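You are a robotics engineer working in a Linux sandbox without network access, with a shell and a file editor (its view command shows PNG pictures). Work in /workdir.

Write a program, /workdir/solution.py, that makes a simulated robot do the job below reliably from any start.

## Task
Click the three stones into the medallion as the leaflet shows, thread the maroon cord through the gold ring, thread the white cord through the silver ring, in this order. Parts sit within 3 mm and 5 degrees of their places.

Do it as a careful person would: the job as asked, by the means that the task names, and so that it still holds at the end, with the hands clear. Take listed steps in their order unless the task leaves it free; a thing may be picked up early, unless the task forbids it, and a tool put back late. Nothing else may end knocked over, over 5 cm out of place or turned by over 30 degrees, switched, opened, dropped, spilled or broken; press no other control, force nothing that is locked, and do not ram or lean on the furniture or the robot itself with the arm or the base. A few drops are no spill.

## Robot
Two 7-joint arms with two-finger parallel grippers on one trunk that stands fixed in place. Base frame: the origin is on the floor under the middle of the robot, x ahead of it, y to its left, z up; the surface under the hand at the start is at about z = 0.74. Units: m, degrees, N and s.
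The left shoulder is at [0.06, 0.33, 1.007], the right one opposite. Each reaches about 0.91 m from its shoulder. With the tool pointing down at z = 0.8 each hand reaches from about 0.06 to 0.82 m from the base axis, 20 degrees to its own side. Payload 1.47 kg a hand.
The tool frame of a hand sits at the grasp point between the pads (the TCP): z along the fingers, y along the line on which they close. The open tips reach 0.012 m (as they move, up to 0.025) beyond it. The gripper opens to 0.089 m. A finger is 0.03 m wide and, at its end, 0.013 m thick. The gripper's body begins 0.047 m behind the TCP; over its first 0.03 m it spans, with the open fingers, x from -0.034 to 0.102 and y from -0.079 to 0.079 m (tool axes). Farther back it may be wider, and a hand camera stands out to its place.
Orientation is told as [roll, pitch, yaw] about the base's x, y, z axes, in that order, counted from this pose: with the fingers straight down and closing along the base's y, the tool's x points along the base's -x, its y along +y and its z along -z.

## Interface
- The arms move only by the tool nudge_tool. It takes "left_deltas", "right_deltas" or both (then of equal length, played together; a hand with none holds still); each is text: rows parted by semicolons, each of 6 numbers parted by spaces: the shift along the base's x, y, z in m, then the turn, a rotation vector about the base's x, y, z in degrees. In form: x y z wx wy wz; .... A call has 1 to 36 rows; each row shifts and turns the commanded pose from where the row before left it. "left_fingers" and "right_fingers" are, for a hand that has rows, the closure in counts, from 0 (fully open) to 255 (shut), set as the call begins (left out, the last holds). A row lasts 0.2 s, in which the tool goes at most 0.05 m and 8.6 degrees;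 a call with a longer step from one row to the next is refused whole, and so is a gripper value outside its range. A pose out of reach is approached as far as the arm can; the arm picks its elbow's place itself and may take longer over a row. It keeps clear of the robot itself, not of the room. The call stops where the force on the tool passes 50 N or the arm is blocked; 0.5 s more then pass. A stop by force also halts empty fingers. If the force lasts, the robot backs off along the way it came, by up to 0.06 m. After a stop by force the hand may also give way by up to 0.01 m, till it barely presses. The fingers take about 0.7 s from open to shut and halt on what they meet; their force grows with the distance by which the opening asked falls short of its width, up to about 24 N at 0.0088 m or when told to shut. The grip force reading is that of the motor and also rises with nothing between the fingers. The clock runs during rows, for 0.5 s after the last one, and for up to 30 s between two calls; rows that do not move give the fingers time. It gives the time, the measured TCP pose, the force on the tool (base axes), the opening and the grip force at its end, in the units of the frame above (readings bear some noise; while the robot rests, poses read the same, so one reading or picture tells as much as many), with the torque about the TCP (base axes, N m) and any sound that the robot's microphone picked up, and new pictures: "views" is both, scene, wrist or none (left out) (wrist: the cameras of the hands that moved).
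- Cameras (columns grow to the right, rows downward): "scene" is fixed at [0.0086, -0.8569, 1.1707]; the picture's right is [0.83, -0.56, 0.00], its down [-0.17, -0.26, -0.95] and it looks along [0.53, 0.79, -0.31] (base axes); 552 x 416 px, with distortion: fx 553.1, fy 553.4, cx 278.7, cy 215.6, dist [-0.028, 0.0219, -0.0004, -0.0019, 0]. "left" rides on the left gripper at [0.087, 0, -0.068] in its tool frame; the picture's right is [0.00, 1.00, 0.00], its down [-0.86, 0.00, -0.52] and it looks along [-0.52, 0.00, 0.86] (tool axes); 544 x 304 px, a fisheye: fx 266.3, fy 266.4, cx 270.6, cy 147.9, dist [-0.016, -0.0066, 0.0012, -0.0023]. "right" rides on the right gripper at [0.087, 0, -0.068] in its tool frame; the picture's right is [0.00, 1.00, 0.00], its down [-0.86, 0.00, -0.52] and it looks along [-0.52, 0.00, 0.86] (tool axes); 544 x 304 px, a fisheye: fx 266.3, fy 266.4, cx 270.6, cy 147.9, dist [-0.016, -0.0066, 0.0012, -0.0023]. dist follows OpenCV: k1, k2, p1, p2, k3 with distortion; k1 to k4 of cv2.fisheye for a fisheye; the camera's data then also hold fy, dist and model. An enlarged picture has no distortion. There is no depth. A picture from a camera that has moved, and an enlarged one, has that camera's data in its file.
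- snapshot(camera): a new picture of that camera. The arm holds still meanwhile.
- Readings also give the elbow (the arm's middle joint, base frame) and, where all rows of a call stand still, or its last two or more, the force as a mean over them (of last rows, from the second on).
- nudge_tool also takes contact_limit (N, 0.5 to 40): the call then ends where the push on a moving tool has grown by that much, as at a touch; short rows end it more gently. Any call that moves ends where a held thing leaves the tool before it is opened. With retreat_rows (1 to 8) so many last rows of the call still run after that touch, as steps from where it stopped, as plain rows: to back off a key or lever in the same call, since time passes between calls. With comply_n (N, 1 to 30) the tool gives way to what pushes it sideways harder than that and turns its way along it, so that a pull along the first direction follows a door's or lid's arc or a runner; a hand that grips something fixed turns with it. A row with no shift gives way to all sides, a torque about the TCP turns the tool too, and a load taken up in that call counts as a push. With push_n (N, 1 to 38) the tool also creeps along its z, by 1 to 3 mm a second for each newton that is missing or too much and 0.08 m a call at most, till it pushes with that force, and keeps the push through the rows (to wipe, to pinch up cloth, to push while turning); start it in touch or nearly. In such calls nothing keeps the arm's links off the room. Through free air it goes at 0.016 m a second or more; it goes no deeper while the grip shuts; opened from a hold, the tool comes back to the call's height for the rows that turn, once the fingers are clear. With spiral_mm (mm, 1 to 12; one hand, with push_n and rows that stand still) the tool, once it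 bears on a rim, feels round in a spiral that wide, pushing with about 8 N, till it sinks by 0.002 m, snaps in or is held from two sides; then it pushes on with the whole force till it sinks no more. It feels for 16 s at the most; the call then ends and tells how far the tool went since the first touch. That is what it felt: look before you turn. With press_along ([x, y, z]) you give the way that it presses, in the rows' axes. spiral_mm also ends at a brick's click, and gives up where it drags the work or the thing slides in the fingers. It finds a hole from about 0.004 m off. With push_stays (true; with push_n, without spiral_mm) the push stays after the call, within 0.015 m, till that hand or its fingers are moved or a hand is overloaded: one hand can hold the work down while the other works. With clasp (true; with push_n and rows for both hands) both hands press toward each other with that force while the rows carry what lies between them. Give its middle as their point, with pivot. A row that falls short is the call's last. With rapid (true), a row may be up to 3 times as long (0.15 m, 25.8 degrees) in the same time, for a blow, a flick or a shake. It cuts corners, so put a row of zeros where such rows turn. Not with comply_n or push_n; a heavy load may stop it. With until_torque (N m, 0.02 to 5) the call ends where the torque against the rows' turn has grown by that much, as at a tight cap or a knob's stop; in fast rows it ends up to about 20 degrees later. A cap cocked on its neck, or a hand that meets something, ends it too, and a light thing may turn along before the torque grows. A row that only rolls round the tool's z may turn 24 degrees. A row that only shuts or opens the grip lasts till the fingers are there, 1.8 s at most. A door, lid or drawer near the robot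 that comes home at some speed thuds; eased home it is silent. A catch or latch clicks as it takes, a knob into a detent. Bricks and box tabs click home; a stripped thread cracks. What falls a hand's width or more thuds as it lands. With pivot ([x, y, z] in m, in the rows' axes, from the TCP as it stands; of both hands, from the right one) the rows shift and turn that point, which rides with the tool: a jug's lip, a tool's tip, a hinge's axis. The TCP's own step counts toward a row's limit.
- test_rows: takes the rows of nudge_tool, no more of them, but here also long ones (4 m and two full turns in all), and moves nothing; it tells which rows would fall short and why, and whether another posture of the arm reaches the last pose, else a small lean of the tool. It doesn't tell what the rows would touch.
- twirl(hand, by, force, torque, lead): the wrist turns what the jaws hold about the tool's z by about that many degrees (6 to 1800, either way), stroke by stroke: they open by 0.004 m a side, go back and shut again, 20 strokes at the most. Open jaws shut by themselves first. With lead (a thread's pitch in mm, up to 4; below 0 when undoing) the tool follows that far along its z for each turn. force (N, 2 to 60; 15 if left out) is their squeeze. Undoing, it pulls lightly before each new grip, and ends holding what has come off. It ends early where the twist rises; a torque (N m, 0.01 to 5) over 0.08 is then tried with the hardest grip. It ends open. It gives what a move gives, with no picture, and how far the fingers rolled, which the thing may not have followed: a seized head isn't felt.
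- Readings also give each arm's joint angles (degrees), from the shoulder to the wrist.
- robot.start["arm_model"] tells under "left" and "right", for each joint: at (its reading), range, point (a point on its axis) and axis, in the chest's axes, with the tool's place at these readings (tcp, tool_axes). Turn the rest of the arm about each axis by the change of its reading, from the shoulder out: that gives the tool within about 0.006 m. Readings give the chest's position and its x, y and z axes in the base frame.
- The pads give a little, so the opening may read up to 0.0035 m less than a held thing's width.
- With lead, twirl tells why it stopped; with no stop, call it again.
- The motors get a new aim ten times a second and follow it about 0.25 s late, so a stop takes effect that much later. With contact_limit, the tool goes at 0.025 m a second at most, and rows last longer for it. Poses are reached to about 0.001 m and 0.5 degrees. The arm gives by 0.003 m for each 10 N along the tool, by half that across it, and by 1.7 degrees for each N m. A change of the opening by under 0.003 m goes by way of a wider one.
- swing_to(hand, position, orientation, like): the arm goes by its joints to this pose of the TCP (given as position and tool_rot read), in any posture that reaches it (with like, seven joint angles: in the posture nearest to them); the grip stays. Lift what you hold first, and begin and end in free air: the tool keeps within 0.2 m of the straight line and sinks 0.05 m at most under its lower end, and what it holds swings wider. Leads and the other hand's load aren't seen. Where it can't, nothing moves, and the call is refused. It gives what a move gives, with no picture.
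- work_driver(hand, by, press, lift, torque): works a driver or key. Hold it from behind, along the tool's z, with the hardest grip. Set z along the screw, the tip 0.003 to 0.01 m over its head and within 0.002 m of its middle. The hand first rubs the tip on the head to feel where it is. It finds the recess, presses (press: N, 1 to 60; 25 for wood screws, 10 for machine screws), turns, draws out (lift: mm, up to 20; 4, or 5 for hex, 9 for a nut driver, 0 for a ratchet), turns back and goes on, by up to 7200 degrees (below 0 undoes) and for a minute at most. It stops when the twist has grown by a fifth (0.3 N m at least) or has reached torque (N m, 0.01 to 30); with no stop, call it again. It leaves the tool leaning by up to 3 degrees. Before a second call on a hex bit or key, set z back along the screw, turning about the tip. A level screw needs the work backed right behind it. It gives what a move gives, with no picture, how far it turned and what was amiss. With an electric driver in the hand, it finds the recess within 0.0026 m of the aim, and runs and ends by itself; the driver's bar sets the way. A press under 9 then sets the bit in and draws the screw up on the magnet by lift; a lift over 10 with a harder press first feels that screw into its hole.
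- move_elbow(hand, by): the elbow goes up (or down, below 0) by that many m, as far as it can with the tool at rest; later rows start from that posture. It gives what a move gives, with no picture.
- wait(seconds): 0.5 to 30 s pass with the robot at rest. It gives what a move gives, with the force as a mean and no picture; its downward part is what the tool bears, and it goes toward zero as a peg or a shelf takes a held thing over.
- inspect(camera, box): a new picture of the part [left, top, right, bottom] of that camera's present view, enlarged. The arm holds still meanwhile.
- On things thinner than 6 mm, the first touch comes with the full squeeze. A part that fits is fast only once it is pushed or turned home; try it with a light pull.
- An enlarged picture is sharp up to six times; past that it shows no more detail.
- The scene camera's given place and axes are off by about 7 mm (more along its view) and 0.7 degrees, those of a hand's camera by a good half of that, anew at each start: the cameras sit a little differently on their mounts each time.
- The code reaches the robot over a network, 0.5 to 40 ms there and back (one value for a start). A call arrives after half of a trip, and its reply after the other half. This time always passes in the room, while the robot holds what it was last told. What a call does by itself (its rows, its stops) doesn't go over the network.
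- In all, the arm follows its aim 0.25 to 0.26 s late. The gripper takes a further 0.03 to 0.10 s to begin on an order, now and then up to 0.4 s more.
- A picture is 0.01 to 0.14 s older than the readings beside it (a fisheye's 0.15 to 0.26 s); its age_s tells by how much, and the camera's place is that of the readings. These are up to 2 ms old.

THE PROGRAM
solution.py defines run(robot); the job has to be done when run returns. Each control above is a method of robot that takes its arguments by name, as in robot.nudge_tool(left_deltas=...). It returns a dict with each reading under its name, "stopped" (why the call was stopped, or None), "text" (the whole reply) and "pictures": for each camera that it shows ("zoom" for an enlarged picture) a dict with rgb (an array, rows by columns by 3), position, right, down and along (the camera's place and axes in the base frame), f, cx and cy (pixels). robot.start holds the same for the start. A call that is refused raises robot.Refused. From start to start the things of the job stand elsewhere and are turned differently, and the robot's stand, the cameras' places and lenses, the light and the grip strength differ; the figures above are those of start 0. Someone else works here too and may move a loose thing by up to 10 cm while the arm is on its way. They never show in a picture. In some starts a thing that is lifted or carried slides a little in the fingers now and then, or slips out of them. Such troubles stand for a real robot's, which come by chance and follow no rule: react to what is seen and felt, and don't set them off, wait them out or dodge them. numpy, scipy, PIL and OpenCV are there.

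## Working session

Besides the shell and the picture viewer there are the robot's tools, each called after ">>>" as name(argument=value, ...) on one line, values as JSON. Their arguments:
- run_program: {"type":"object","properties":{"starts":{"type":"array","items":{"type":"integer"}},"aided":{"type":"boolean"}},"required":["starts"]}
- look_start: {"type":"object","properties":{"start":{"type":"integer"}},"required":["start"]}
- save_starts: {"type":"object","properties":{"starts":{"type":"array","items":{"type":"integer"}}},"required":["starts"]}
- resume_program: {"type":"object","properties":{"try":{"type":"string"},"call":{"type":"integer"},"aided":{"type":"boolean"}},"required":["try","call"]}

Start 0 reads:
time_s: 0.0
left_position: [0.3821, 0.0865, 1.1181]
left_tool_rot: [0.0, 0.0, 0.0]
left_wrist_force: [-0.4, -0.3, 0.1]
left_torque: [0.0, 0.04, -0.02]
left_width: 0.0885
left_gripper_force: 0.0
left_joint angles: [38.0, -13.7, -0.8, 106.4, -0.2, 87.2, -142.7]
left_elbow: [0.0488, 0.3424, 1.3037]
right_position: [0.36, -0.2906, 1.1499]
right_tool_rot: [0.0, 0.0, 0.0]
right_wrist_force: [0.2, 1.1, -0.5]
right_torque: [-0.01, 0.04, 0.01]
right_width: 0.0887
right_gripper_force: 0.0
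right_joint angles: [74.4, -46.4, -36.3, 113.3, -26.4, 105.2, -139.9]
right_elbow: [0.0414, -0.5152, 1.238]
chest position: [-0.0001, 0.0001, 1.007]
chest axes: [[1.0, 0.0004, 0.0], [-0.0004, 1.0, 0.0], [0.0, 0.0, 1.0]]
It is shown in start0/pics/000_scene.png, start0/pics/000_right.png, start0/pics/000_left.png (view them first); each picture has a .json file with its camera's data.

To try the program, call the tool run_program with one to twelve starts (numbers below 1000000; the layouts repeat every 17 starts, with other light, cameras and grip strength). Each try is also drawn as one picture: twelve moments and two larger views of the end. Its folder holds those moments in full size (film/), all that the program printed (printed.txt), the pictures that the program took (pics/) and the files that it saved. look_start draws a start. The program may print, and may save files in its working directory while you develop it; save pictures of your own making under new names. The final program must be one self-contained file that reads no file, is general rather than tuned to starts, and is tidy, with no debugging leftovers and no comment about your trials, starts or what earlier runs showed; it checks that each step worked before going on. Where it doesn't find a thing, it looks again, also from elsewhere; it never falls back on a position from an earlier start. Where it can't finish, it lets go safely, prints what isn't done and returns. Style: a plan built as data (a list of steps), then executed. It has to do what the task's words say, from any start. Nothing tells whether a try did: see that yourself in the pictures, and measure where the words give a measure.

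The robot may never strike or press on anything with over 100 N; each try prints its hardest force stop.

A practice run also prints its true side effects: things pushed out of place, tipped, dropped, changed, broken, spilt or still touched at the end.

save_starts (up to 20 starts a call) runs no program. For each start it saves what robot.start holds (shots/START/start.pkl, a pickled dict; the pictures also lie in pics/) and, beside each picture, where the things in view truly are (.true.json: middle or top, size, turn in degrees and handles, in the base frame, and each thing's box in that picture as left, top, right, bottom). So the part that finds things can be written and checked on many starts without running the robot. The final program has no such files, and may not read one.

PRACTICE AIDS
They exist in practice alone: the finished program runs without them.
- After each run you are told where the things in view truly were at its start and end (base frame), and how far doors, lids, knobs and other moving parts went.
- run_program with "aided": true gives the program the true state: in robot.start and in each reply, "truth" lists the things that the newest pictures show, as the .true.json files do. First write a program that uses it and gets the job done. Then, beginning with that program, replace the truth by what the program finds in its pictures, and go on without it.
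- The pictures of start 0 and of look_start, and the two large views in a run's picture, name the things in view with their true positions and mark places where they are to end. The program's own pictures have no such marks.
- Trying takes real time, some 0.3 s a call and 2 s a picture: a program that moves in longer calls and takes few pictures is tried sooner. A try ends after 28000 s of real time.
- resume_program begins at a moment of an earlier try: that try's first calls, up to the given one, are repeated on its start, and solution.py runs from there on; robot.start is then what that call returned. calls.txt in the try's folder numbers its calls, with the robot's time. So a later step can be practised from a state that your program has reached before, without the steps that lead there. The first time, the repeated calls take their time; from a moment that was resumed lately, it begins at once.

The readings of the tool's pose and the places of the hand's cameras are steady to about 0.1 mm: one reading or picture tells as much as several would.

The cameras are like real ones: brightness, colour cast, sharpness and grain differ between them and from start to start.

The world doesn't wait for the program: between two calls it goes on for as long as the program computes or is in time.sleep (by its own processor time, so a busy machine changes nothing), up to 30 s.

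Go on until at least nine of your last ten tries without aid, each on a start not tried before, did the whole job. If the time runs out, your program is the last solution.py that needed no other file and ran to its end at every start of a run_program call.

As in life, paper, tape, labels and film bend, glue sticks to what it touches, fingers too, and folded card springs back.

```bash
cd /workdir; ls -laR . | head -50; for f in start0/pics/*.json; do echo $f; cat $f; echo; done; nproc; free -g; python3 -V
```

```text
.:
total 16
drwxr-xr-x  4 agent agent 4096 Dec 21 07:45 .
drwxr-xr-x 22 root  root  4096 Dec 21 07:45 ..
drwxr-xr-x  2 agent agent 4096 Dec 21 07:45 pics
drwxr-xr-x  3 agent agent 4096 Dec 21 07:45 start0

./pics:
total 8
drwxr-xr-x 2 agent agent 4096 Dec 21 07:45 .
drwxr-xr-x 4 agent agent 4096 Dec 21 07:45 ..

./start0:
total 12
drwxr-xr-x 3 agent agent 4096 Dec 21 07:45 .
drwxr-xr-x 4 agent agent 4096 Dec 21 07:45 ..
drwxr-xr-x 2 agent agent 4096 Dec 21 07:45 pics

./start0/pics:
total 756
drwxr-xr-x 2 agent agent   4096 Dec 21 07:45 .
drwxr-xr-x 3 agent agent   4096 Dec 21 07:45 ..
-rw-r--r-- 1 agent agent    274 Jan  1  1970 000_left.json
-rw-r--r-- 1 agent agent 220161 Jan  1  1970 000_left.png
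-rw-r--r-- 1 agent agent    271 Jan  1  1970 000_right.json
-rw-r--r-- 1 agent agent 214051 Jan  1  1970 000_right.png
-rw-r--r-- 1 agent agent    276 Jan  1  1970 000_scene.json
-rw-r--r-- 1 agent agent 311687 Jan  1  1970 000_scene.png
start0/pics/000_left.json
{"position": [0.2956, 0.0858, 1.1855], "right": [-0.0002, 1.0, -0.0012], "down": [0.8558, 0.0008, 0.5173], "along": [0.5173, -0.0009, -0.8558], "f": 266.3, "cx": 270.6, "cy": 147.9, "fy": 266.4, "dist": [-0.016, -0.0066, 0.0012, -0.0023], "model": "fisheye", "age_s": 0.234}
start0/pics/000_right.json
{"position": [0.2734, -0.2899, 1.2174], "right": [0.0, 1.0, -0.0014], "down": [0.8557, 0.0007, 0.5174], "along": [0.5174, -0.0012, -0.8557], "f": 266.3, "cx": 270.6, "cy": 147.9, "fy": 266.4, "dist": [-0.016, -0.0066, 0.0012, -0.0023], "model": "fisheye", "age_s": 0.205}
start0/pics/000_scene.json
{"position": [0.0086, -0.8569, 1.1707], "right": [0.8279, -0.5608, 0.0], "down": [-0.175, -0.2583, -0.9501], "along": [0.5328, 0.7866, -0.312], "f": 553.1, "cx": 278.7, "cy": 215.6, "fy": 553.4, "dist": [-0.028, 0.0219, -0.0004, -0.0019, 0], "model": "radial", "age_s": 0.117}
2
               total        used        free      shared  buff/cache   available
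Mem:               3           0           3           0           0           3
Swap:              0           0           0
Python 3.13.15
```

View /workdir/start0/pics/000_scene.png

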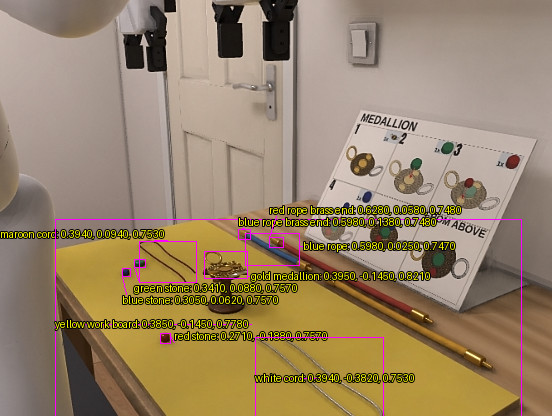

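View /workdir/start0/pics/000_right.png

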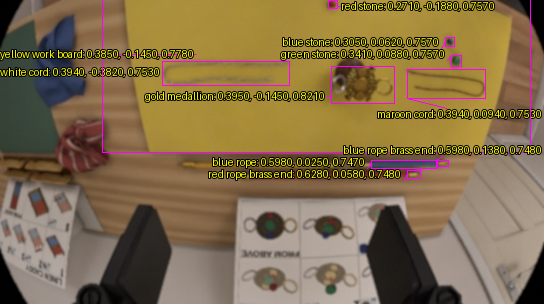

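View /workdir/start0/pics/000_left.png

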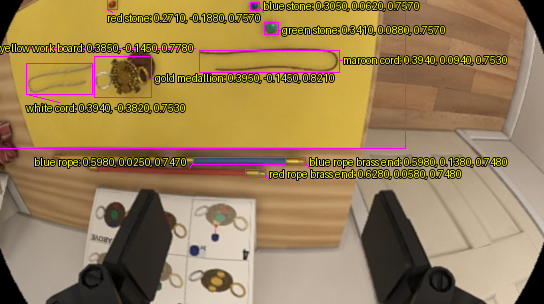

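>>> save_starts(starts=[0,1,2,3,4,5,6,7,8,9,10,11,12,13,14,15,16])

```text
shots/0: start.pkl, pics/000_scene.true.json, pics/000_right.true.json, pics/000_left.true.json
shots/1: start.pkl, pics/000_scene.true.json, pics/000_right.true.json, pics/000_left.true.json
shots/2: start.pkl, pics/000_scene.true.json, pics/000_right.true.json, pics/000_left.true.json
shots/3: start.pkl, pics/000_scene.true.json, pics/000_right.true.json, pics/000_left.true.json
shots/4: start.pkl, pics/000_scene.true.json, pics/000_right.true.json, pics/000_left.true.json
shots/5: start.pkl, pics/000_scene.true.json, pics/000_right.true.json, pics/000_left.true.json
shots/6: start.pkl, pics/000_scene.true.json, pics/000_right.true.json, pics/000_left.true.json
shots/7: start.pkl, pics/000_scene.true.json, pics/000_right.true.json, pics/000_left.true.json
shots/8: start.pkl, pics/000_scene.true.json, pics/000_right.true.json, pics/000_left.true.json
shots/9: start.pkl, pics/000_scene.true.json, pics/000_right.true.json, pics/000_left.true.json
shots/10: start.pkl, pics/000_scene.true.json, pics/000_right.true.json, pics/000_left.true.json
shots/11: start.pkl, pics/000_scene.true.json, pics/000_right.true.json, pics/000_left.true.json
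shots/12: start.pkl, pics/000_scene.true.json, pics/000_right.true.json, pics/000_left.true.json
shots/13: start.pkl, pics/000_scene.true.json, pics/000_right.true.json, pics/000_left.true.json
shots/14: start.pkl, pics/000_scene.true.json, pics/000_right.true.json, pics/000_left.true.json
shots/15: start.pkl, pics/000_scene.true.json, pics/000_right.true.json, pics/000_left.true.json
shots/16: start.pkl, pics/000_scene.true.json, pics/000_right.true.json, pics/000_left.true.json
```

```bash
cd /workdir; ls -R shots | head -40; for f in shots/0/pics/*.true.json; do echo $f; cat $f; echo; done
```

```text
shots:
0
1
10
11
12
13
14
15
16
2
3
4
5
6
7
8
9

shots/0:
pics
start.pkl

shots/0/pics:
000_left.json
000_left.png
000_left.true.json
000_right.json
000_right.png
000_right.true.json
000_scene.json
000_scene.png
000_scene.true.json

shots/1:
pics
start.pkl

shots/1/pics:
000_left.json
shots/0/pics/000_left.true.json
{"time_s": 0.0, "things": [{"name": "green stone", "centre": [0.341, 0.088, 0.757], "size": [0.02, 0.02, 0.011], "yaw": 143.0, "tilt": 0, "foot_top_z": [0.752, 0.763], "box": [264, 22, 278, 34]}, {"name": "red stone", "centre": [0.271, -0.188, 0.757], "size": [0.013, 0.013, 0.011], "yaw": 172.0, "tilt": 0, "foot_top_z": [0.752, 0.763], "box": [107, -1, 117, 9]}, {"name": "blue stone", "centre": [0.305, 0.062, 0.757], "size": [0.013, 0.013, 0.011], "yaw": -45.0, "tilt": 0, "foot_top_z": [0.752, 0.763], "box": [250, 2, 259, 10]}, {"name": "maroon cord", "centre": [0.394, 0.094, 0.753], "corners": [[0.384, 0.195, 0.753], [0.379, -0.03, 0.753], [0.41, -0.004, 0.753], [0.404, 0.195, 0.753]], "top_z": 0.753, "box": [199, 50, 339, 72]}, {"name": "gold ring", "top": [0.395, -0.106, 0.821], "size": [0.02, 0.02], "yaw": 0.0}, {"name": "white cord", "centre": [0.394,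 -0.382, 0.753], "corners": [[0.379, -0.258, 0.753], [0.385, -0.483, 0.753], [0.405, -0.483, 0.753], [0.41, -0.284, 0.753]], "top_z": 0.753, "box": [26, 63, 92, 94]}, {"name": "silver ring", "top": [0.395, -0.184, 0.821], "size": [0.02, 0.02], "yaw": -180.0}, {"name": "gold medallion", "centre": [0.395, -0.145, 0.821], "size": [0.105, 0.056, 0.018], "yaw": -90.0, "tilt": 0, "foot_top_z": [0.812, 0.829], "box": [94, 56, 151, 97]}, {"name": "yellow work board", "centre": [0.385, -0.145, 0.778], "size": [0.82, 0.36, 0.077], "yaw": -90.0, "tilt": 0, "foot_top_z": [0.74, 0.817], "box": [-15, -43, 405, 148]}, {"name": "blue rope brass end", "centre": [0.598, 0.138, 0.748], "size": [0.015, 0.015, 0.04], "yaw": -1.0, "tilt": 90, "foot_top_z": [0.74, 0.755], "box": [285, 157, 305, 165]}, {"name": "blue rope", "centre": [0.598, 0.025, 0.747], "corners": [[0.598, 0.12, 0.748], [0.598, -0.07, 0.748], [0.598, -0.07, 0.748], [0.598, 0.12, 0.748]], "top_z": 0.748, "box": [193, 157, 285, 164]}, {"name": "red rope brass end", "centre": [0.628, 0.058, 0.748], "size": [0.015, 0.015, 0.04], "yaw": -1.0, "tilt": 90, "foot_top_z": [0.74, 0.755], "box": [245, 169, 265, 177]}]}
shots/0/pics/000_right.true.json
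{"time_s": 0.0, "things": [{"name": "green stone", "centre": [0.341, 0.088, 0.757], "size": [0.02, 0.02, 0.011], "yaw": 143.0, "tilt": 0, "foot_top_z": [0.752, 0.763], "box": [451, 55, 461, 66]}, {"name": "red stone", "centre": [0.271, -0.188, 0.757], "size": [0.013, 0.013, 0.011], "yaw": 172.0, "tilt": 0, "foot_top_z": [0.752, 0.763], "box": [328, 0, 337, 8]}, {"name": "blue stone", "centre": [0.305, 0.062, 0.757], "size": [0.013, 0.013, 0.011], "yaw": -45.0, "tilt": 0, "foot_top_z": [0.752, 0.763], "box": [445, 37, 454, 46]}, {"name": "maroon cord", "centre": [0.394, 0.094, 0.753], "corners": [[0.384, 0.195, 0.753], [0.379, -0.03, 0.753], [0.41, -0.004, 0.753], [0.404, 0.195, 0.753]], "top_z": 0.753, "box": [407, 69, 485, 98]}, {"name": "gold ring", "top": [0.395, -0.106, 0.821], "size": [0.02, 0.02], "yaw": 0.0}, {"name": "white cord", "centre": [0.394, -0.382, 0.753], "corners": [[0.379, -0.258, 0.753], [0.385, -0.483, 0.753], [0.405, -0.483, 0.753], [0.41, -0.284, 0.753]], "top_z": 0.753, "box": [162, 61, 289, 85]}, {"name": "silver ring", "top": [0.395, -0.184, 0.821], "size": [0.02, 0.02], "yaw": -180.0}, {"name": "gold medallion", "centre": [0.395, -0.145, 0.821], "size": [0.105, 0.056, 0.018], "yaw": -90.0, "tilt": 0, "foot_top_z": [0.812, 0.829], "box": [331, 66, 394, 103]}, {"name": "yellow work board", "centre": [0.385, -0.145, 0.778], "size": [0.82, 0.36, 0.077], "yaw": -90.0, "tilt": 0, "foot_top_z": [0.74, 0.817], "box": [102, -17, 530, 152]}, {"name": "blue rope brass end", "centre": [0.598, 0.138, 0.748], "size": [0.015, 0.015, 0.04], "yaw": -1.0, "tilt": 90, "foot_top_z": [0.74, 0.755], "box": [436, 160, 448, 166]}, {"name": "blue rope", "centre": [0.598, 0.025, 0.747], "corners": [[0.598, 0.12, 0.748], [0.598, -0.07, 0.748], [0.598, -0.07, 0.748], [0.598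, 0.12, 0.748]], "top_z": 0.748, "box": [371, 160, 437, 168]}, {"name": "red rope brass end", "centre": [0.628, 0.058, 0.748], "size": [0.015, 0.015, 0.04], "yaw": -1.0, "tilt": 90, "foot_top_z": [0.74, 0.755], "box": [407, 170, 420, 178]}]}
shots/0/pics/000_scene.true.json
{"time_s": 0.0, "things": [{"name": "green stone", "centre": [0.341, 0.088, 0.757], "size": [0.02, 0.02, 0.011], "yaw": 143.0, "tilt": 0, "foot_top_z": [0.752, 0.763], "box": [134, 259, 145, 267]}, {"name": "red stone", "centre": [0.271, -0.188, 0.757], "size": [0.013, 0.013, 0.011], "yaw": 172.0, "tilt": 0, "foot_top_z": [0.752, 0.763], "box": [160, 333, 170, 343]}, {"name": "blue stone", "centre": [0.305, 0.062, 0.757], "size": [0.013, 0.013, 0.011], "yaw": -45.0, "tilt": 0, "foot_top_z": [0.752, 0.763], "box": [122, 268, 130, 276]}, {"name": "maroon cord", "centre": [0.394, 0.094, 0.753], "corners": [[0.384, 0.195, 0.753], [0.379, -0.03, 0.753], [0.41, -0.004, 0.753], [0.404, 0.195, 0.753]], "top_z": 0.753, "box": [139, 241, 196, 282]}, {"name": "gold ring", "top": [0.395, -0.106, 0.821], "size": [0.02, 0.02], "yaw": 0.0}, {"name": "white cord", "centre": [0.394, -0.382, 0.753], "corners": [[0.379, -0.258, 0.753], [0.385, -0.483, 0.753], [0.405, -0.483, 0.753], [0.41, -0.284, 0.753]], "top_z": 0.753, "box": [255, 337, 383, 424]}, {"name": "silver ring", "top": [0.395, -0.184, 0.821], "size": [0.02, 0.02], "yaw": -180.0}, {"name": "gold medallion", "centre": [0.395, -0.145, 0.821], "size": [0.105, 0.056, 0.018], "yaw": -90.0, "tilt": 0, "foot_top_z": [0.812, 0.829], "box": [204, 251, 247, 278]}, {"name": "yellow work board", "centre": [0.385, -0.145, 0.778], "size": [0.82, 0.36, 0.077], "yaw": -90.0, "tilt": 0, "foot_top_z": [0.74, 0.817], "box": [55, 219, 521, 432]}, {"name": "blue rope brass end",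 "centre": [0.598, 0.138, 0.748], "size": [0.015, 0.015, 0.04], "yaw": -1.0, "tilt": 90, "foot_top_z": [0.74, 0.755], "box": [238, 229, 250, 239]}, {"name": "blue rope", "centre": [0.598, 0.025, 0.747], "corners": [[0.598, 0.12, 0.748], [0.598, -0.07, 0.748], [0.598, -0.07, 0.748], [0.598, 0.12, 0.748]], "top_z": 0.748, "box": [245, 233, 299, 265]}, {"name": "red rope brass end", "centre": [0.628, 0.058, 0.748], "size": [0.015, 0.015, 0.04], "yaw": -1.0, "tilt": 90, "foot_top_z": [0.74, 0.755], "box": [269, 237, 283, 247]}]}
```

```bash
cd /workdir; cat > /tmp/a.py <<'E'
import json,glob,pickle,numpy as np
from PIL import Image
for s in range(17):
    T={}
    for f in glob.glob(f'shots/{s}/pics/*.true.json'):
        for t in json.load(open(f))['things']: T[t['name']]=t
    d=pickle.load(open(f'shots/{s}/start.pkl','rb'))
    print('==',s,d['left_position'],d['right_position'],d['left_tool_rot'],d['right_tool_rot'],d['pictures']['scene']['position'])
    for n in sorted(T):
        t=T[n]
        if 'rope' in n: continue
        print('   ',n,t.get('centre',t.get('top')),t.get('size',''),t.get('yaw',''),t.get('corners',''))
d=pickle.load(open(f'shots/0/start.pkl','rb'))
for k,v in d.items():
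    if k!='pictures': print(k,v)
print({k:{a:(b if a!='rgb' else b.shape) for a,b in v.items()} for k,v in d['pictures'].items()})
for cam in ['scene']:
    ims=[Image.open(f'shots/{s}/pics/000_{cam}.png') for s in range(17)]
    for j in range(2):
        M=Image.new('RGB',(552*3,416*3))
        for i,im in enumerate(ims[j*9:j*9+9]): M.paste(im,(552*(i%3),416*(i//3)))
        M.save(f'/tmp/m_{cam}{j}.png')
E
python3 /tmp/a.py
```

```text
== 0 [0.3821, 0.0865, 1.1181] [0.36, -0.2906, 1.1499] [0.0, 0.0, 0.0] [0.0, 0.0, 0.0] [ 0.0086 -0.8569  1.1707]
    blue stone [0.305, 0.062, 0.757] [0.013, 0.013, 0.011] -45.0 
    gold medallion [0.395, -0.145, 0.821] [0.105, 0.056, 0.018] -90.0 
    gold ring [0.395, -0.106, 0.821] [0.02, 0.02] 0.0 
    green stone [0.341, 0.088, 0.757] [0.02, 0.02, 0.011] 143.0 
    maroon cord [0.394, 0.094, 0.753]   [[0.384, 0.195, 0.753], [0.379, -0.03, 0.753], [0.41, -0.004, 0.753], [0.404, 0.195, 0.753]]
    red stone [0.271, -0.188, 0.757] [0.013, 0.013, 0.011] 172.0 
    silver ring [0.395, -0.184, 0.821] [0.02, 0.02] -180.0 
    white cord [0.394, -0.382, 0.753]   [[0.379, -0.258, 0.753], [0.385, -0.483, 0.753], [0.405, -0.483, 0.753], [0.41, -0.284, 0.753]]
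    yellow work board [0.385, -0.145, 0.778] [0.82, 0.36, 0.077] -90.0 
== 1 [0.3893, 0.0428, 1.0908] [0.3643, -0.285, 1.0982] [0.0, 0.0, 0.0] [0.0, 0.0, 0.1] [0.1073 0.5716 1.3869]
    blue stone [0.261, -0.115, 0.757] [0.013, 0.013, 0.011] -101.0 
    gold medallion [0.395, -0.095, 0.821] [0.105, 0.056, 0.018] -90.0 
    gold ring [0.395, -0.056, 0.821] [0.02, 0.02] 0.0 
    green stone [0.264, -0.223, 0.757] [0.02, 0.02, 0.011] 143.0 
    maroon cord [0.394, 0.144, 0.753]   [[0.384, 0.245, 0.753], [0.379, 0.02, 0.753], [0.41, 0.046, 0.753], [0.404, 0.245, 0.753]]
    red stone [0.232, -0.036, 0.757] [0.013, 0.013, 0.011] 54.0 
    silver ring [0.395, -0.134, 0.821] [0.02, 0.02] -180.0 
    white cord [0.394, -0.332, 0.753]   [[0.379, -0.208, 0.753], [0.385, -0.433, 0.753], [0.405, -0.433, 0.753], [0.41, -0.234, 0.753]]
    yellow work board [0.385, -0.095, 0.778] [0.82, 0.36, 0.077] -90.0 
== 2 [0.3607, 0.1524, 1.0994] [0.3541, -0.1669, 1.1525] [0.0, 0.0, 0.0] [0.0, 0.0, 0.0] [ 0.1363 -0.6965  1.4049]
    blue stone [0.248, 0.139, 0.757] [0.013, 0.013, 0.011] 166.0 
    gold medallion [0.395, 0.005, 0.821] [0.105, 0.056, 0.018] -90.0 
    gold ring [0.395, 0.044, 0.821] [0.02, 0.02] 0.0 
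    green stone [0.241, -0.115, 0.757] [0.02, 0.02, 0.011] 124.0 
    maroon cord [0.394, 0.244, 0.753]   [[0.385, 0.345, 0.753], [0.379, 0.12, 0.753], [0.41, 0.145, 0.753], [0.404, 0.345, 0.753]]
    red stone [0.332, -0.073, 0.757] [0.013, 0.013, 0.011] 28.0 
    silver ring [0.395, -0.034, 0.821] [0.02, 0.02] -180.0 
    white cord [0.394, -0.232, 0.753]   [[0.379, -0.109, 0.753], [0.385, -0.333, 0.753], [0.404, -0.333, 0.753], [0.41, -0.134, 0.753]]
    yellow work board [0.385, 0.005, 0.778] [0.82, 0.36, 0.077] -90.0 
== 3 [0.4372, 0.1522, 1.0527] [0.3453, -0.1849, 1.1563] [0.0, 0.0, 0.0] [0.0, 0.0, 0.0] [ 0.1967 -0.6534  1.4548]
    blue stone [0.334, -0.072, 0.757] [0.013, 0.013, 0.011] -177.0 
    gold medallion [0.395, 0.005, 0.821] [0.105, 0.056, 0.018] -90.0 
    gold ring [0.395, 0.044, 0.821] [0.02, 0.02] 0.0 
    green stone [0.286, -0.138, 0.757] [0.02, 0.02, 0.011] 16.0 
    maroon cord [0.394, 0.244, 0.753]   [[0.385, 0.345, 0.753], [0.379, 0.12, 0.753], [0.41, 0.145, 0.753], [0.404, 0.345, 0.753]]
    medallion leaflet [0.791, -0.001, 0.873] [0.42, 0.193, 0.265] -90.0 
    red stone [0.241, -0.022, 0.757] [0.013, 0.013, 0.011] 5.0 
    silver ring [0.395, -0.034, 0.821] [0.02, 0.02] -180.0 
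    white cord [0.394, -0.232, 0.753]   [[0.379, -0.109, 0.753], [0.385, -0.333, 0.753], [0.404, -0.333, 0.753], [0.41, -0.134, 0.753]]
    yellow work board [0.385, 0.005, 0.778] [0.82, 0.36, 0.077] -90.0 
== 4 [0.4374, 0.1514, 1.066] [0.4251, -0.1827, 1.0596] [0.0, 0.0, 0.0] [0.0, 0.0, 0.0] [0.1051 0.7062 1.1559]
    blue stone [0.309, 0.179, 0.757] [0.013, 0.013, 0.011] 36.0 
    gold medallion [0.395, -0.045, 0.821] [0.105, 0.056, 0.018] -90.0 
    gold ring [0.395, -0.006, 0.821] [0.02, 0.02] 0.0 
    green stone [0.278, -0.168, 0.757] [0.02, 0.02, 0.011] -105.0 
    maroon cord [0.394, 0.194, 0.753]   [[0.384, 0.295, 0.753], [0.379, 0.07, 0.753], [0.41, 0.096, 0.753], [0.404, 0.295, 0.753]]
    red stone [0.341, -0.024, 0.757] [0.013, 0.013, 0.011] -39.0 
    silver ring [0.395, -0.084, 0.821] [0.02, 0.02] -180.0 
    white cord [0.394, -0.282, 0.753]   [[0.379, -0.158, 0.753], [0.385, -0.383, 0.753], [0.405, -0.383, 0.753], [0.41, -0.184, 0.753]]
    yellow work board [0.385, -0.045, 0.778] [0.82, 0.36, 0.077] -90.0 
== 5 [0.3502, 0.1749, 1.1492] [0.3698, -0.1288, 1.1539] [0.0, 0.0, 0.0] [0.0, 0.0, 0.0] [0.1681 0.6411 1.4233]
    blue stone [0.359, -0.116, 0.757] [0.013, 0.013, 0.011] 98.0 
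    gold medallion [0.395, 0.005, 0.821] [0.105, 0.056, 0.018] -90.0 
    gold ring [0.395, 0.044, 0.821] [0.02, 0.02] 0.0 
    green stone [0.354, 0.213, 0.757] [0.02, 0.02, 0.011] 142.0 
    maroon cord [0.394, 0.244, 0.753]   [[0.385, 0.345, 0.753], [0.379, 0.12, 0.753], [0.41, 0.145, 0.753], [0.404, 0.345, 0.753]]
    red stone [0.302, 0.042, 0.757] [0.013, 0.013, 0.011] 145.0 
    silver ring [0.395, -0.034, 0.821] [0.02, 0.02] -180.0 
    white cord [0.394, -0.232, 0.753]   [[0.379, -0.109, 0.753], [0.385, -0.333, 0.753], [0.404, -0.333, 0.753], [0.41, -0.134, 0.753]]
    yellow work board [0.385, 0.005, 0.778] [0.82, 0.36, 0.077] -90.0 
== 6 [0.361, 0.1517, 1.1358] [0.3543, -0.1666, 1.113] [0.0, 0.0, 0.0] [0.0, 0.0, 0.0] [ 0.1213 -0.7703  1.2743]
    blue stone [0.316, -0.194, 0.757] [0.013, 0.013, 0.011] -174.0 
    gold medallion [0.445, -0.045, 0.821] [0.105, 0.056, 0.018] -90.0 
    gold ring [0.445, -0.006, 0.821] [0.02, 0.02] 0.0 
    green stone [0.35, 0.093, 0.757] [0.02, 0.02, 0.011] 139.0 
    maroon cord [0.444, 0.194, 0.753]   [[0.435, 0.295, 0.753], [0.429, 0.07, 0.753], [0.46, 0.095, 0.753], [0.454, 0.295, 0.753]]
    red stone [0.402, 0.024, 0.757] [0.013, 0.013, 0.011] -99.0 
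    silver ring [0.445, -0.084, 0.821] [0.02, 0.02] -180.0 
    white cord [0.444, -0.282, 0.753]   [[0.429, -0.159, 0.753], [0.435, -0.383, 0.753], [0.454, -0.383, 0.753], [0.46, -0.184, 0.753]]
    yellow work board [0.435, -0.045, 0.778] [0.82, 0.36, 0.077] -90.0 
== 7 [0.3671, 0.1365, 1.1527] [0.4169, -0.2012, 1.0518] [0.0, 0.0, 0.1] [0.0, -0.1, 0.0] [0.1162 0.6226 1.5039]
    blue stone [0.313, -0.149, 0.757] [0.013, 0.013, 0.011] -122.0 
    gold medallion [0.445, 0.005, 0.821] [0.105, 0.056, 0.018] -90.0 
    gold ring [0.445, 0.044, 0.821] [0.02, 0.02] 0.0 
    green stone [0.29, 0.051, 0.757] [0.02, 0.02, 0.011] -59.0 
    maroon cord [0.444, 0.244, 0.753]   [[0.434, 0.345, 0.753], [0.429, 0.12, 0.753], [0.46, 0.146, 0.753], [0.454, 0.345, 0.753]]
    red stone [0.294, -0.001, 0.757] [0.013, 0.013, 0.011] -86.0 
    silver ring [0.445, -0.034, 0.821] [0.02, 0.02] -180.0 
    white cord [0.444, -0.232, 0.753]   [[0.429, -0.108, 0.753], [0.435, -0.333, 0.753], [0.455, -0.333, 0.753], [0.46, -0.133, 0.753]]
    yellow work board [0.435, 0.005, 0.778] [0.82, 0.36, 0.077] -90.0 
== 8 [0.3407, 0.1932, 1.1558] [0.3689, -0.1318, 1.1236] [0.0, 0.0, 0.0] [0.0, 0.0, 0.0] [ 0.177  -0.6739  1.3799]
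    blue stone [0.291, -0.033, 0.757] [0.013, 0.013, 0.011] -6.0 
    gold medallion [0.395, 0.055, 0.821] [0.105, 0.056, 0.018] -90.0 
    gold ring [0.395, 0.094, 0.821] [0.02, 0.02] 0.0 
    green stone [0.241, 0.142, 0.757] [0.02, 0.02, 0.011] -139.0 
    maroon cord [0.394, 0.294, 0.753]   [[0.384, 0.395, 0.753], [0.379, 0.17, 0.753], [0.41, 0.196, 0.753], [0.404, 0.395, 0.753]]
    red stone [0.291, -0.116, 0.757] [0.013, 0.013, 0.011] -109.0 
    silver ring [0.395, 0.016, 0.821] [0.02, 0.02] -180.0 
    white cord [0.394, -0.182, 0.753]   [[0.379, -0.058, 0.753], [0.385, -0.283, 0.753], [0.405, -0.283, 0.753], [0.41, -0.084, 0.753]]
    yellow work board [0.385, 0.055, 0.778] [0.82, 0.36, 0.077] -90.0 
== 9 [0.4407, 0.1415, 1.053] [0.3383, -0.1971, 1.1501] [0.0, 0.0, 0.0] [0.0, 0.0, 0.0] [0.2701 0.5549 1.473 ]
    blue stone [0.396, 0.11, 0.757] [0.013, 0.013, 0.011] -35.0 
    gold medallion [0.445, -0.095, 0.821] [0.105, 0.056, 0.018] -90.0 
    gold ring [0.445, -0.056, 0.821] [0.02, 0.02] 0.0 
    green stone [0.328, -0.115, 0.757] [0.02, 0.02, 0.011] 68.0 
    maroon cord [0.444, 0.144, 0.753]   [[0.435, 0.245, 0.753], [0.429, 0.02, 0.753], [0.46, 0.045, 0.753], [0.454, 0.245, 0.753]]
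    red stone [0.29, -0.109, 0.757] [0.013, 0.013, 0.011] -172.0 
    silver ring [0.445, -0.134, 0.821] [0.02, 0.02] -180.0 
    white cord [0.444, -0.332, 0.753]   [[0.429, -0.209, 0.753], [0.435, -0.433, 0.753], [0.454, -0.433, 0.753], [0.46, -0.234, 0.753]]
    yellow work board [0.435, -0.095, 0.778] [0.82, 0.36, 0.077] -90.0 
== 10 [0.3601, 0.1544, 1.1011] [0.3366, -0.2004, 1.1323] [0.0, 0.0, 0.0] [0.0, 0.0, 0.0] [ 0.1528 -0.6795  1.4652]
    blue stone [0.296, -0.119, 0.757] [0.013, 0.013, 0.011] -145.0 
    gold medallion [0.395, -0.045, 0.821] [0.105, 0.056, 0.018] -90.0 
    gold ring [0.395, -0.006, 0.821] [0.02, 0.02] 0.0 
    green stone [0.276, -0.002, 0.757] [0.02, 0.02, 0.011] -102.0 
    maroon cord [0.394, 0.194, 0.753]   [[0.384, 0.295, 0.753], [0.379, 0.07, 0.753], [0.41, 0.096, 0.753], [0.404, 0.295, 0.753]]
    red stone [0.257, 0.073, 0.757] [0.013, 0.013, 0.011] -82.0 
    silver ring [0.395, -0.084, 0.821] [0.02, 0.02] -180.0 
    white cord [0.394, -0.282, 0.753]   [[0.379, -0.158, 0.753], [0.385, -0.383, 0.753], [0.405, -0.383, 0.753], [0.41, -0.184, 0.753]]
    yellow work board [0.385, -0.045, 0.778] [0.82, 0.36, 0.077] -90.0 
== 11 [0.3589, 0.1561, 1.1099] [0.3804, -0.0933, 1.1053] [0.0, 0.0, 0.1] [0.0, 0.0, 0.0] [ 0.2069 -0.547   1.4917]
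    blue stone [0.371, -0.053, 0.757] [0.013, 0.013, 0.011] -101.0 
    gold medallion [0.395, 0.055, 0.821] [0.105, 0.056, 0.018] -90.0 
    gold ring [0.395, 0.094, 0.821] [0.02, 0.02] 0.0 
    green stone [0.276, 0.011, 0.757] [0.02, 0.02, 0.011] -17.0 
    maroon cord [0.394, 0.294, 0.753]   [[0.384, 0.395, 0.753], [0.379, 0.17, 0.753], [0.41, 0.196, 0.753], [0.404, 0.395, 0.753]]
    red stone [0.267, 0.105, 0.757] [0.013, 0.013, 0.011] -76.0 
    silver ring [0.395, 0.016, 0.821] [0.02, 0.02] -180.0 
    white cord [0.394, -0.182, 0.753]   [[0.379, -0.058, 0.753], [0.385, -0.283, 0.753], [0.405, -0.283, 0.753], [0.41, -0.084, 0.753]]
    yellow work board [0.385, 0.055, 0.778] [0.82, 0.36, 0.077] -90.0 
== 12 [0.3183, 0.0372, 1.1564] [0.4072, -0.2203, 1.0867] [0.0, 0.0, 0.1] [0.0, 0.0, 0.1] [ 0.2744 -0.7755  1.4694]
    blue stone [0.352, -0.061, 0.757] [0.013, 0.013, 0.011] 89.0 
    gold medallion [0.445, -0.095, 0.821] [0.105, 0.056, 0.018] -90.0 
    gold ring [0.445, -0.056, 0.821] [0.02, 0.02] 0.0 
    green stone [0.301, -0.012, 0.757] [0.02, 0.02, 0.011] 65.0 
    maroon cord [0.444, 0.144, 0.753]   [[0.434, 0.245, 0.753], [0.429, 0.02, 0.753], [0.46, 0.046, 0.753], [0.454, 0.245, 0.753]]
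    red stone [0.3, -0.249, 0.757] [0.013, 0.013, 0.011] -30.0 
    silver ring [0.445, -0.134, 0.821] [0.02, 0.02] -180.0 
    white cord [0.444, -0.332, 0.753]   [[0.429, -0.208, 0.753], [0.435, -0.433, 0.753], [0.455, -0.433, 0.753], [0.46, -0.233, 0.753]]
    yellow work board [0.435, -0.095, 0.778] [0.82, 0.36, 0.077] -90.0 
== 13 [0.3678, 0.134, 1.1222] [0.3685, -0.1324, 1.131] [0.0, 0.0, 0.0] [0.0, 0.0, 0.0] [0.2595 0.6242 1.4905]
    blue stone [0.41, 0.088, 0.757] [0.013, 0.013, 0.011] -28.0 
    gold medallion [0.445, 0.005, 0.821] [0.105, 0.056, 0.018] -90.0 
    gold ring [0.445, 0.044, 0.821] [0.02, 0.02] 0.0 
    green stone [0.368, 0.178, 0.757] [0.02, 0.02, 0.011] 81.0 
    maroon cord [0.444, 0.244, 0.753]   [[0.434, 0.345, 0.753], [0.429, 0.12, 0.753], [0.46, 0.146, 0.753], [0.454, 0.345, 0.753]]
    red stone [0.299, -0.075, 0.757] [0.013, 0.013, 0.011] -122.0 
    silver ring [0.445, -0.034, 0.821] [0.02, 0.02] -180.0 
    white cord [0.444, -0.232, 0.753]   [[0.429, -0.108, 0.753], [0.435, -0.333, 0.753], [0.455, -0.333, 0.753], [0.46, -0.133, 0.753]]
    yellow work board [0.435, 0.005, 0.778] [0.82, 0.36, 0.077] -90.0 
== 14 [0.4252, 0.1825, 1.0774] [0.4287, -0.1738, 1.0595] [0.0, 0.0, 0.0] [0.0, 0.0, 0.0] [ 0.2959 -0.6221  1.413 ]
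    blue stone [0.36, -0.049, 0.757] [0.013, 0.013, 0.011] 68.0 
    gold medallion [0.395, 0.055, 0.821] [0.105, 0.056, 0.018] -90.0 
    gold ring [0.395, 0.094, 0.821] [0.02, 0.02] 0.0 
    green stone [0.249, -0.126, 0.757] [0.02, 0.02, 0.011] 122.0 
    maroon cord [0.394, 0.294, 0.753]   [[0.384, 0.395, 0.753], [0.379, 0.17, 0.753], [0.41, 0.196, 0.753], [0.404, 0.395, 0.753]]
    red stone [0.264, -0.075, 0.757] [0.013, 0.013, 0.011] -91.0 
    silver ring [0.395, 0.016, 0.821] [0.02, 0.02] -180.0 
    white cord [0.394, -0.182, 0.753]   [[0.379, -0.058, 0.753], [0.385, -0.283, 0.753], [0.405, -0.283, 0.753], [0.41, -0.084, 0.753]]
    yellow work board [0.385, 0.055, 0.778] [0.82, 0.36, 0.077] -90.0 
== 15 [0.4108, 0.2138, 1.0497] [0.3647, -0.143, 1.1554] [0.0, -0.1, 0.1] [0.0, 0.0, 0.0] [ 0.3148 -0.5477  1.5695]
    blue stone [0.354, 0.022, 0.757] [0.013, 0.013, 0.011] -60.0 
    gold medallion [0.445, 0.005, 0.821] [0.105, 0.056, 0.018] -90.0 
    gold ring [0.445, 0.044, 0.821] [0.02, 0.02] 0.0 
    green stone [0.388, 0.076, 0.757] [0.02, 0.02, 0.011] 8.0 
    maroon cord [0.444, 0.244, 0.753]   [[0.434, 0.345, 0.753], [0.429, 0.12, 0.753], [0.46, 0.146, 0.753], [0.454, 0.345, 0.753]]
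    red stone [0.387, 0.033, 0.757] [0.013, 0.013, 0.011] 5.0 
    silver ring [0.445, -0.034, 0.821] [0.02, 0.02] -180.0 
    white cord [0.444, -0.232, 0.753]   [[0.429, -0.108, 0.753], [0.435, -0.333, 0.753], [0.455, -0.333, 0.753], [0.46, -0.133, 0.753]]
    yellow work board [0.435, 0.005, 0.778] [0.82, 0.36, 0.077] -90.0 
== 16 [0.3189, 0.0331, 1.1564] [0.3795, -0.2647, 1.0885] [0.0, 0.0, 0.1] [0.0, 0.0, 0.1] [0.153  0.5236 1.4103]
    blue stone [0.313, 0.017, 0.757] [0.013, 0.013, 0.011] -150.0 
    gold medallion [0.395, -0.145, 0.821] [0.105, 0.056, 0.018] -90.0 
    gold ring [0.395, -0.106, 0.821] [0.02, 0.02] 0.0 
    green stone [0.299, -0.186, 0.757] [0.02, 0.02, 0.011] 85.0 
    maroon cord [0.394, 0.094, 0.753]   [[0.384, 0.195, 0.753], [0.379, -0.03, 0.753], [0.41, -0.004, 0.753], [0.404, 0.195, 0.753]]
    red stone [0.321, 0.06, 0.757] [0.013, 0.013, 0.011] 43.0 
    silver ring [0.395, -0.184, 0.821] [0.02, 0.02] -180.0 
    white cord [0.394, -0.382, 0.753]   [[0.379, -0.258, 0.753], [0.385, -0.483, 0.753], [0.405, -0.483, 0.753], [0.41, -0.284, 0.753]]
    yellow work board [0.385, -0.145, 0.778] [0.82, 0.36, 0.077] -90.0 
stopped None
text time_s: 0.0
left_position: [0.3821, 0.0865, 1.1181]
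left_tool_rot: [0.0, 0.0, 0.0]
left_wrist_force: [-0.4, -0.3, 0.1]
left_torque: [0.0, 0.04, -0.02]
left_width: 0.0885
left_gripper_force: 0.0
left_joint angles: [38.0, -13.7, -0.8, 106.4, -0.2, 87.2, -142.7]
left_elbow: [0.0488, 0.3424, 1.3037]
right_position: [0.36, -0.2906, 1.1499]
right_tool_rot: [0.0, 0.0, 0.0]
right_wrist_force: [0.2, 1.1, -0.5]
right_torque: [-0.01, 0.04, 0.01]
right_width: 0.0887
right_gripper_force: 0.0
right_joint angles: [74.4, -46.4, -36.3, 113.3, -26.4, 105.2, -139.9]
right_elbow: [0.0414, -0.5152, 1.238]
chest position: [-0.0001, 0.0001, 1.007]
chest axes: [[1.0, 0.0004, 0.0], [-0.0004, 1.0, 0.0], [0.0, 0.0, 1.0]]
time_s 0.0
left_position [0.3821, 0.0865, 1.1181]
left_tool_rot [0.0, 0.0, 0.0]
left_wrist_force [-0.4, -0.3, 0.1]
left_torque [0.0, 0.04, -0.02]
left_width 0.0885
left_gripper_force 0.0
left_joint angles [38.0, -13.7, -0.8, 106.4, -0.2, 87.2, -142.7]
left_elbow [0.0488, 0.3424, 1.3037]
right_position [0.36, -0.2906, 1.1499]
right_tool_rot [0.0, 0.0, 0.0]
right_wrist_force [0.2, 1.1, -0.5]
right_torque [-0.01, 0.04, 0.01]
right_width 0.0887
right_gripper_force 0.0
right_joint angles [74.4, -46.4, -36.3, 113.3, -26.4, 105.2, -139.9]
right_elbow [0.0414, -0.5152, 1.238]
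chest position [-0.0001, 0.0001, 1.007]
chest axes [[1.0, 0.0004, 0.0], [-0.0004, 1.0, 0.0], [0.0, 0.0, 1.0]]
arm_model {'left': {'at': [38.0, -13.66, -0.76, 106.43, -0.18, 87.23, -142.7], 'range': [[-175.0, 175.0], [-116.0, 118.0], [-175.0, 175.0], [-3.0, 181.0], [-175.0, 175.0], [-95.0, 178.0], [-175.0, 175.0]], 'point': [[0.06, 0.33, 0.0], [0.06, 0.33, 0.0], [0.0055, 0.3726, 0.2847], [0.0461, 0.3417, 0.2971], [0.3215, 0.1325, 0.3579], [0.3215, 0.1325, 0.3579], [0.3819, 0.0864, 0.2609]], 'axis': [[0.0, 0.0, -1.0], [0.6157, 0.788, 0.0], [0.1861, -0.1454, -0.9717], [0.6055, 0.7958, -0.0031], [-0.7948, 0.605, 0.0484], [0.6057, 0.7957, 0.0], [0.0, 0.0, 1.0]], 'slides': [False, False, False, False, False, False, False], 'tcp': [0.3819, 0.0864, 0.1111], 'tool_axes': [[-1.0, -0.0003, 0.0], [-0.0003, 1.0, 0.0], [0.0, 0.0, -1.0]]}, 'right': {'at': [74.44, -46.37, -36.34, 113.3, -26.39, 105.22, -139.91], 'range': [[-175.0, 175.0], [-116.0, 118.0], [-175.0, 175.0], [-3.0, 181.0], [-175.0, 175.0], [-95.0, 178.0], [-175.0, 175.0]], 'point': [[0.06, -0.33, 0.0], [0.06, -0.33, 0.0], [0.0031, -0.5343, 0.2022], [0.0409, -0.5145, 0.2328], [0.3019, -0.3397, 0.3897], [0.3019, -0.3397, 0.3897], [0.36, -0.2908, 0.2927]], 'axis': [[0.0, 0.0, 1.0], [-0.9633, 0.2683, 0.0], [-0.1942, -0.6973, 0.69], [-0.6664, 0.6099, 0.4289], [0.738, 0.6216, 0.2626], [-0.6442, 0.7648, 0.0], [0.0, 0.0, -1.0]], 'slides': [False, False, False, False, False, False, False], 'tcp': [0.36, -0.2908, 0.1429], 'tool_axes': [[-1.0, -0.0003, 0.0], [-0.0003, 1.0, 0.0], [0.0, 0.0, -1.0]]}}
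{'scene': {'position': array([ 0.0086, -0.8569,  1.1707]), 'right': array([ 0.8279, -0.5608,  0.    ]), 'down': array([-0.175 , -0.2583, -0.9501]), 'along': array([ 0.5328,  0.7866, -0.312 ]), 'f': 553.1, 'cx': 278.7, 'cy': 215.6, 'fy': 553.4, 'dist': array([-0.028 ,  0.0219, -0.0004, -0.0019,  0.    ]), 'model': 'radial', 'age_s': 0.117, 'rgb': (416, 552, 3)}, 'right': {'position': array([ 0.2734, -0.2899,  1.2174]), 'right': array([ 0.    ,  1.    , -0.0014]), 'down': array([8.557e-01, 7.000e-04, 5.174e-01]), 'along': array([ 0.5174, -0.0012, -0.8557]), 'f': 266.3, 'cx': 270.6, 'cy': 147.9, 'fy': 266.4, 'dist': array([-0.016 , -0.0066,  0.0012, -0.0023]), 'model': 'fisheye', 'age_s': 0.205, 'rgb': (304, 544, 3)}, 'left': {'position': array([0.2956, 0.0858, 1.1855]), 'right': array([-2.0e-04,  1.0e+00, -1.2e-03]), 'down': array([8.558e-01, 8.000e-04, 5.173e-01]), 'along': array([ 0.5173, -0.0009, -0.8558]), 'f': 266.3, 'cx': 270.6, 'cy': 147.9, 'fy': 266.4, 'dist': array([-0.016 , -0.0066,  0.0012, -0.0023]), 'model': 'fisheye', 'age_s': 0.234, 'rgb': (304, 544, 3)}}
```

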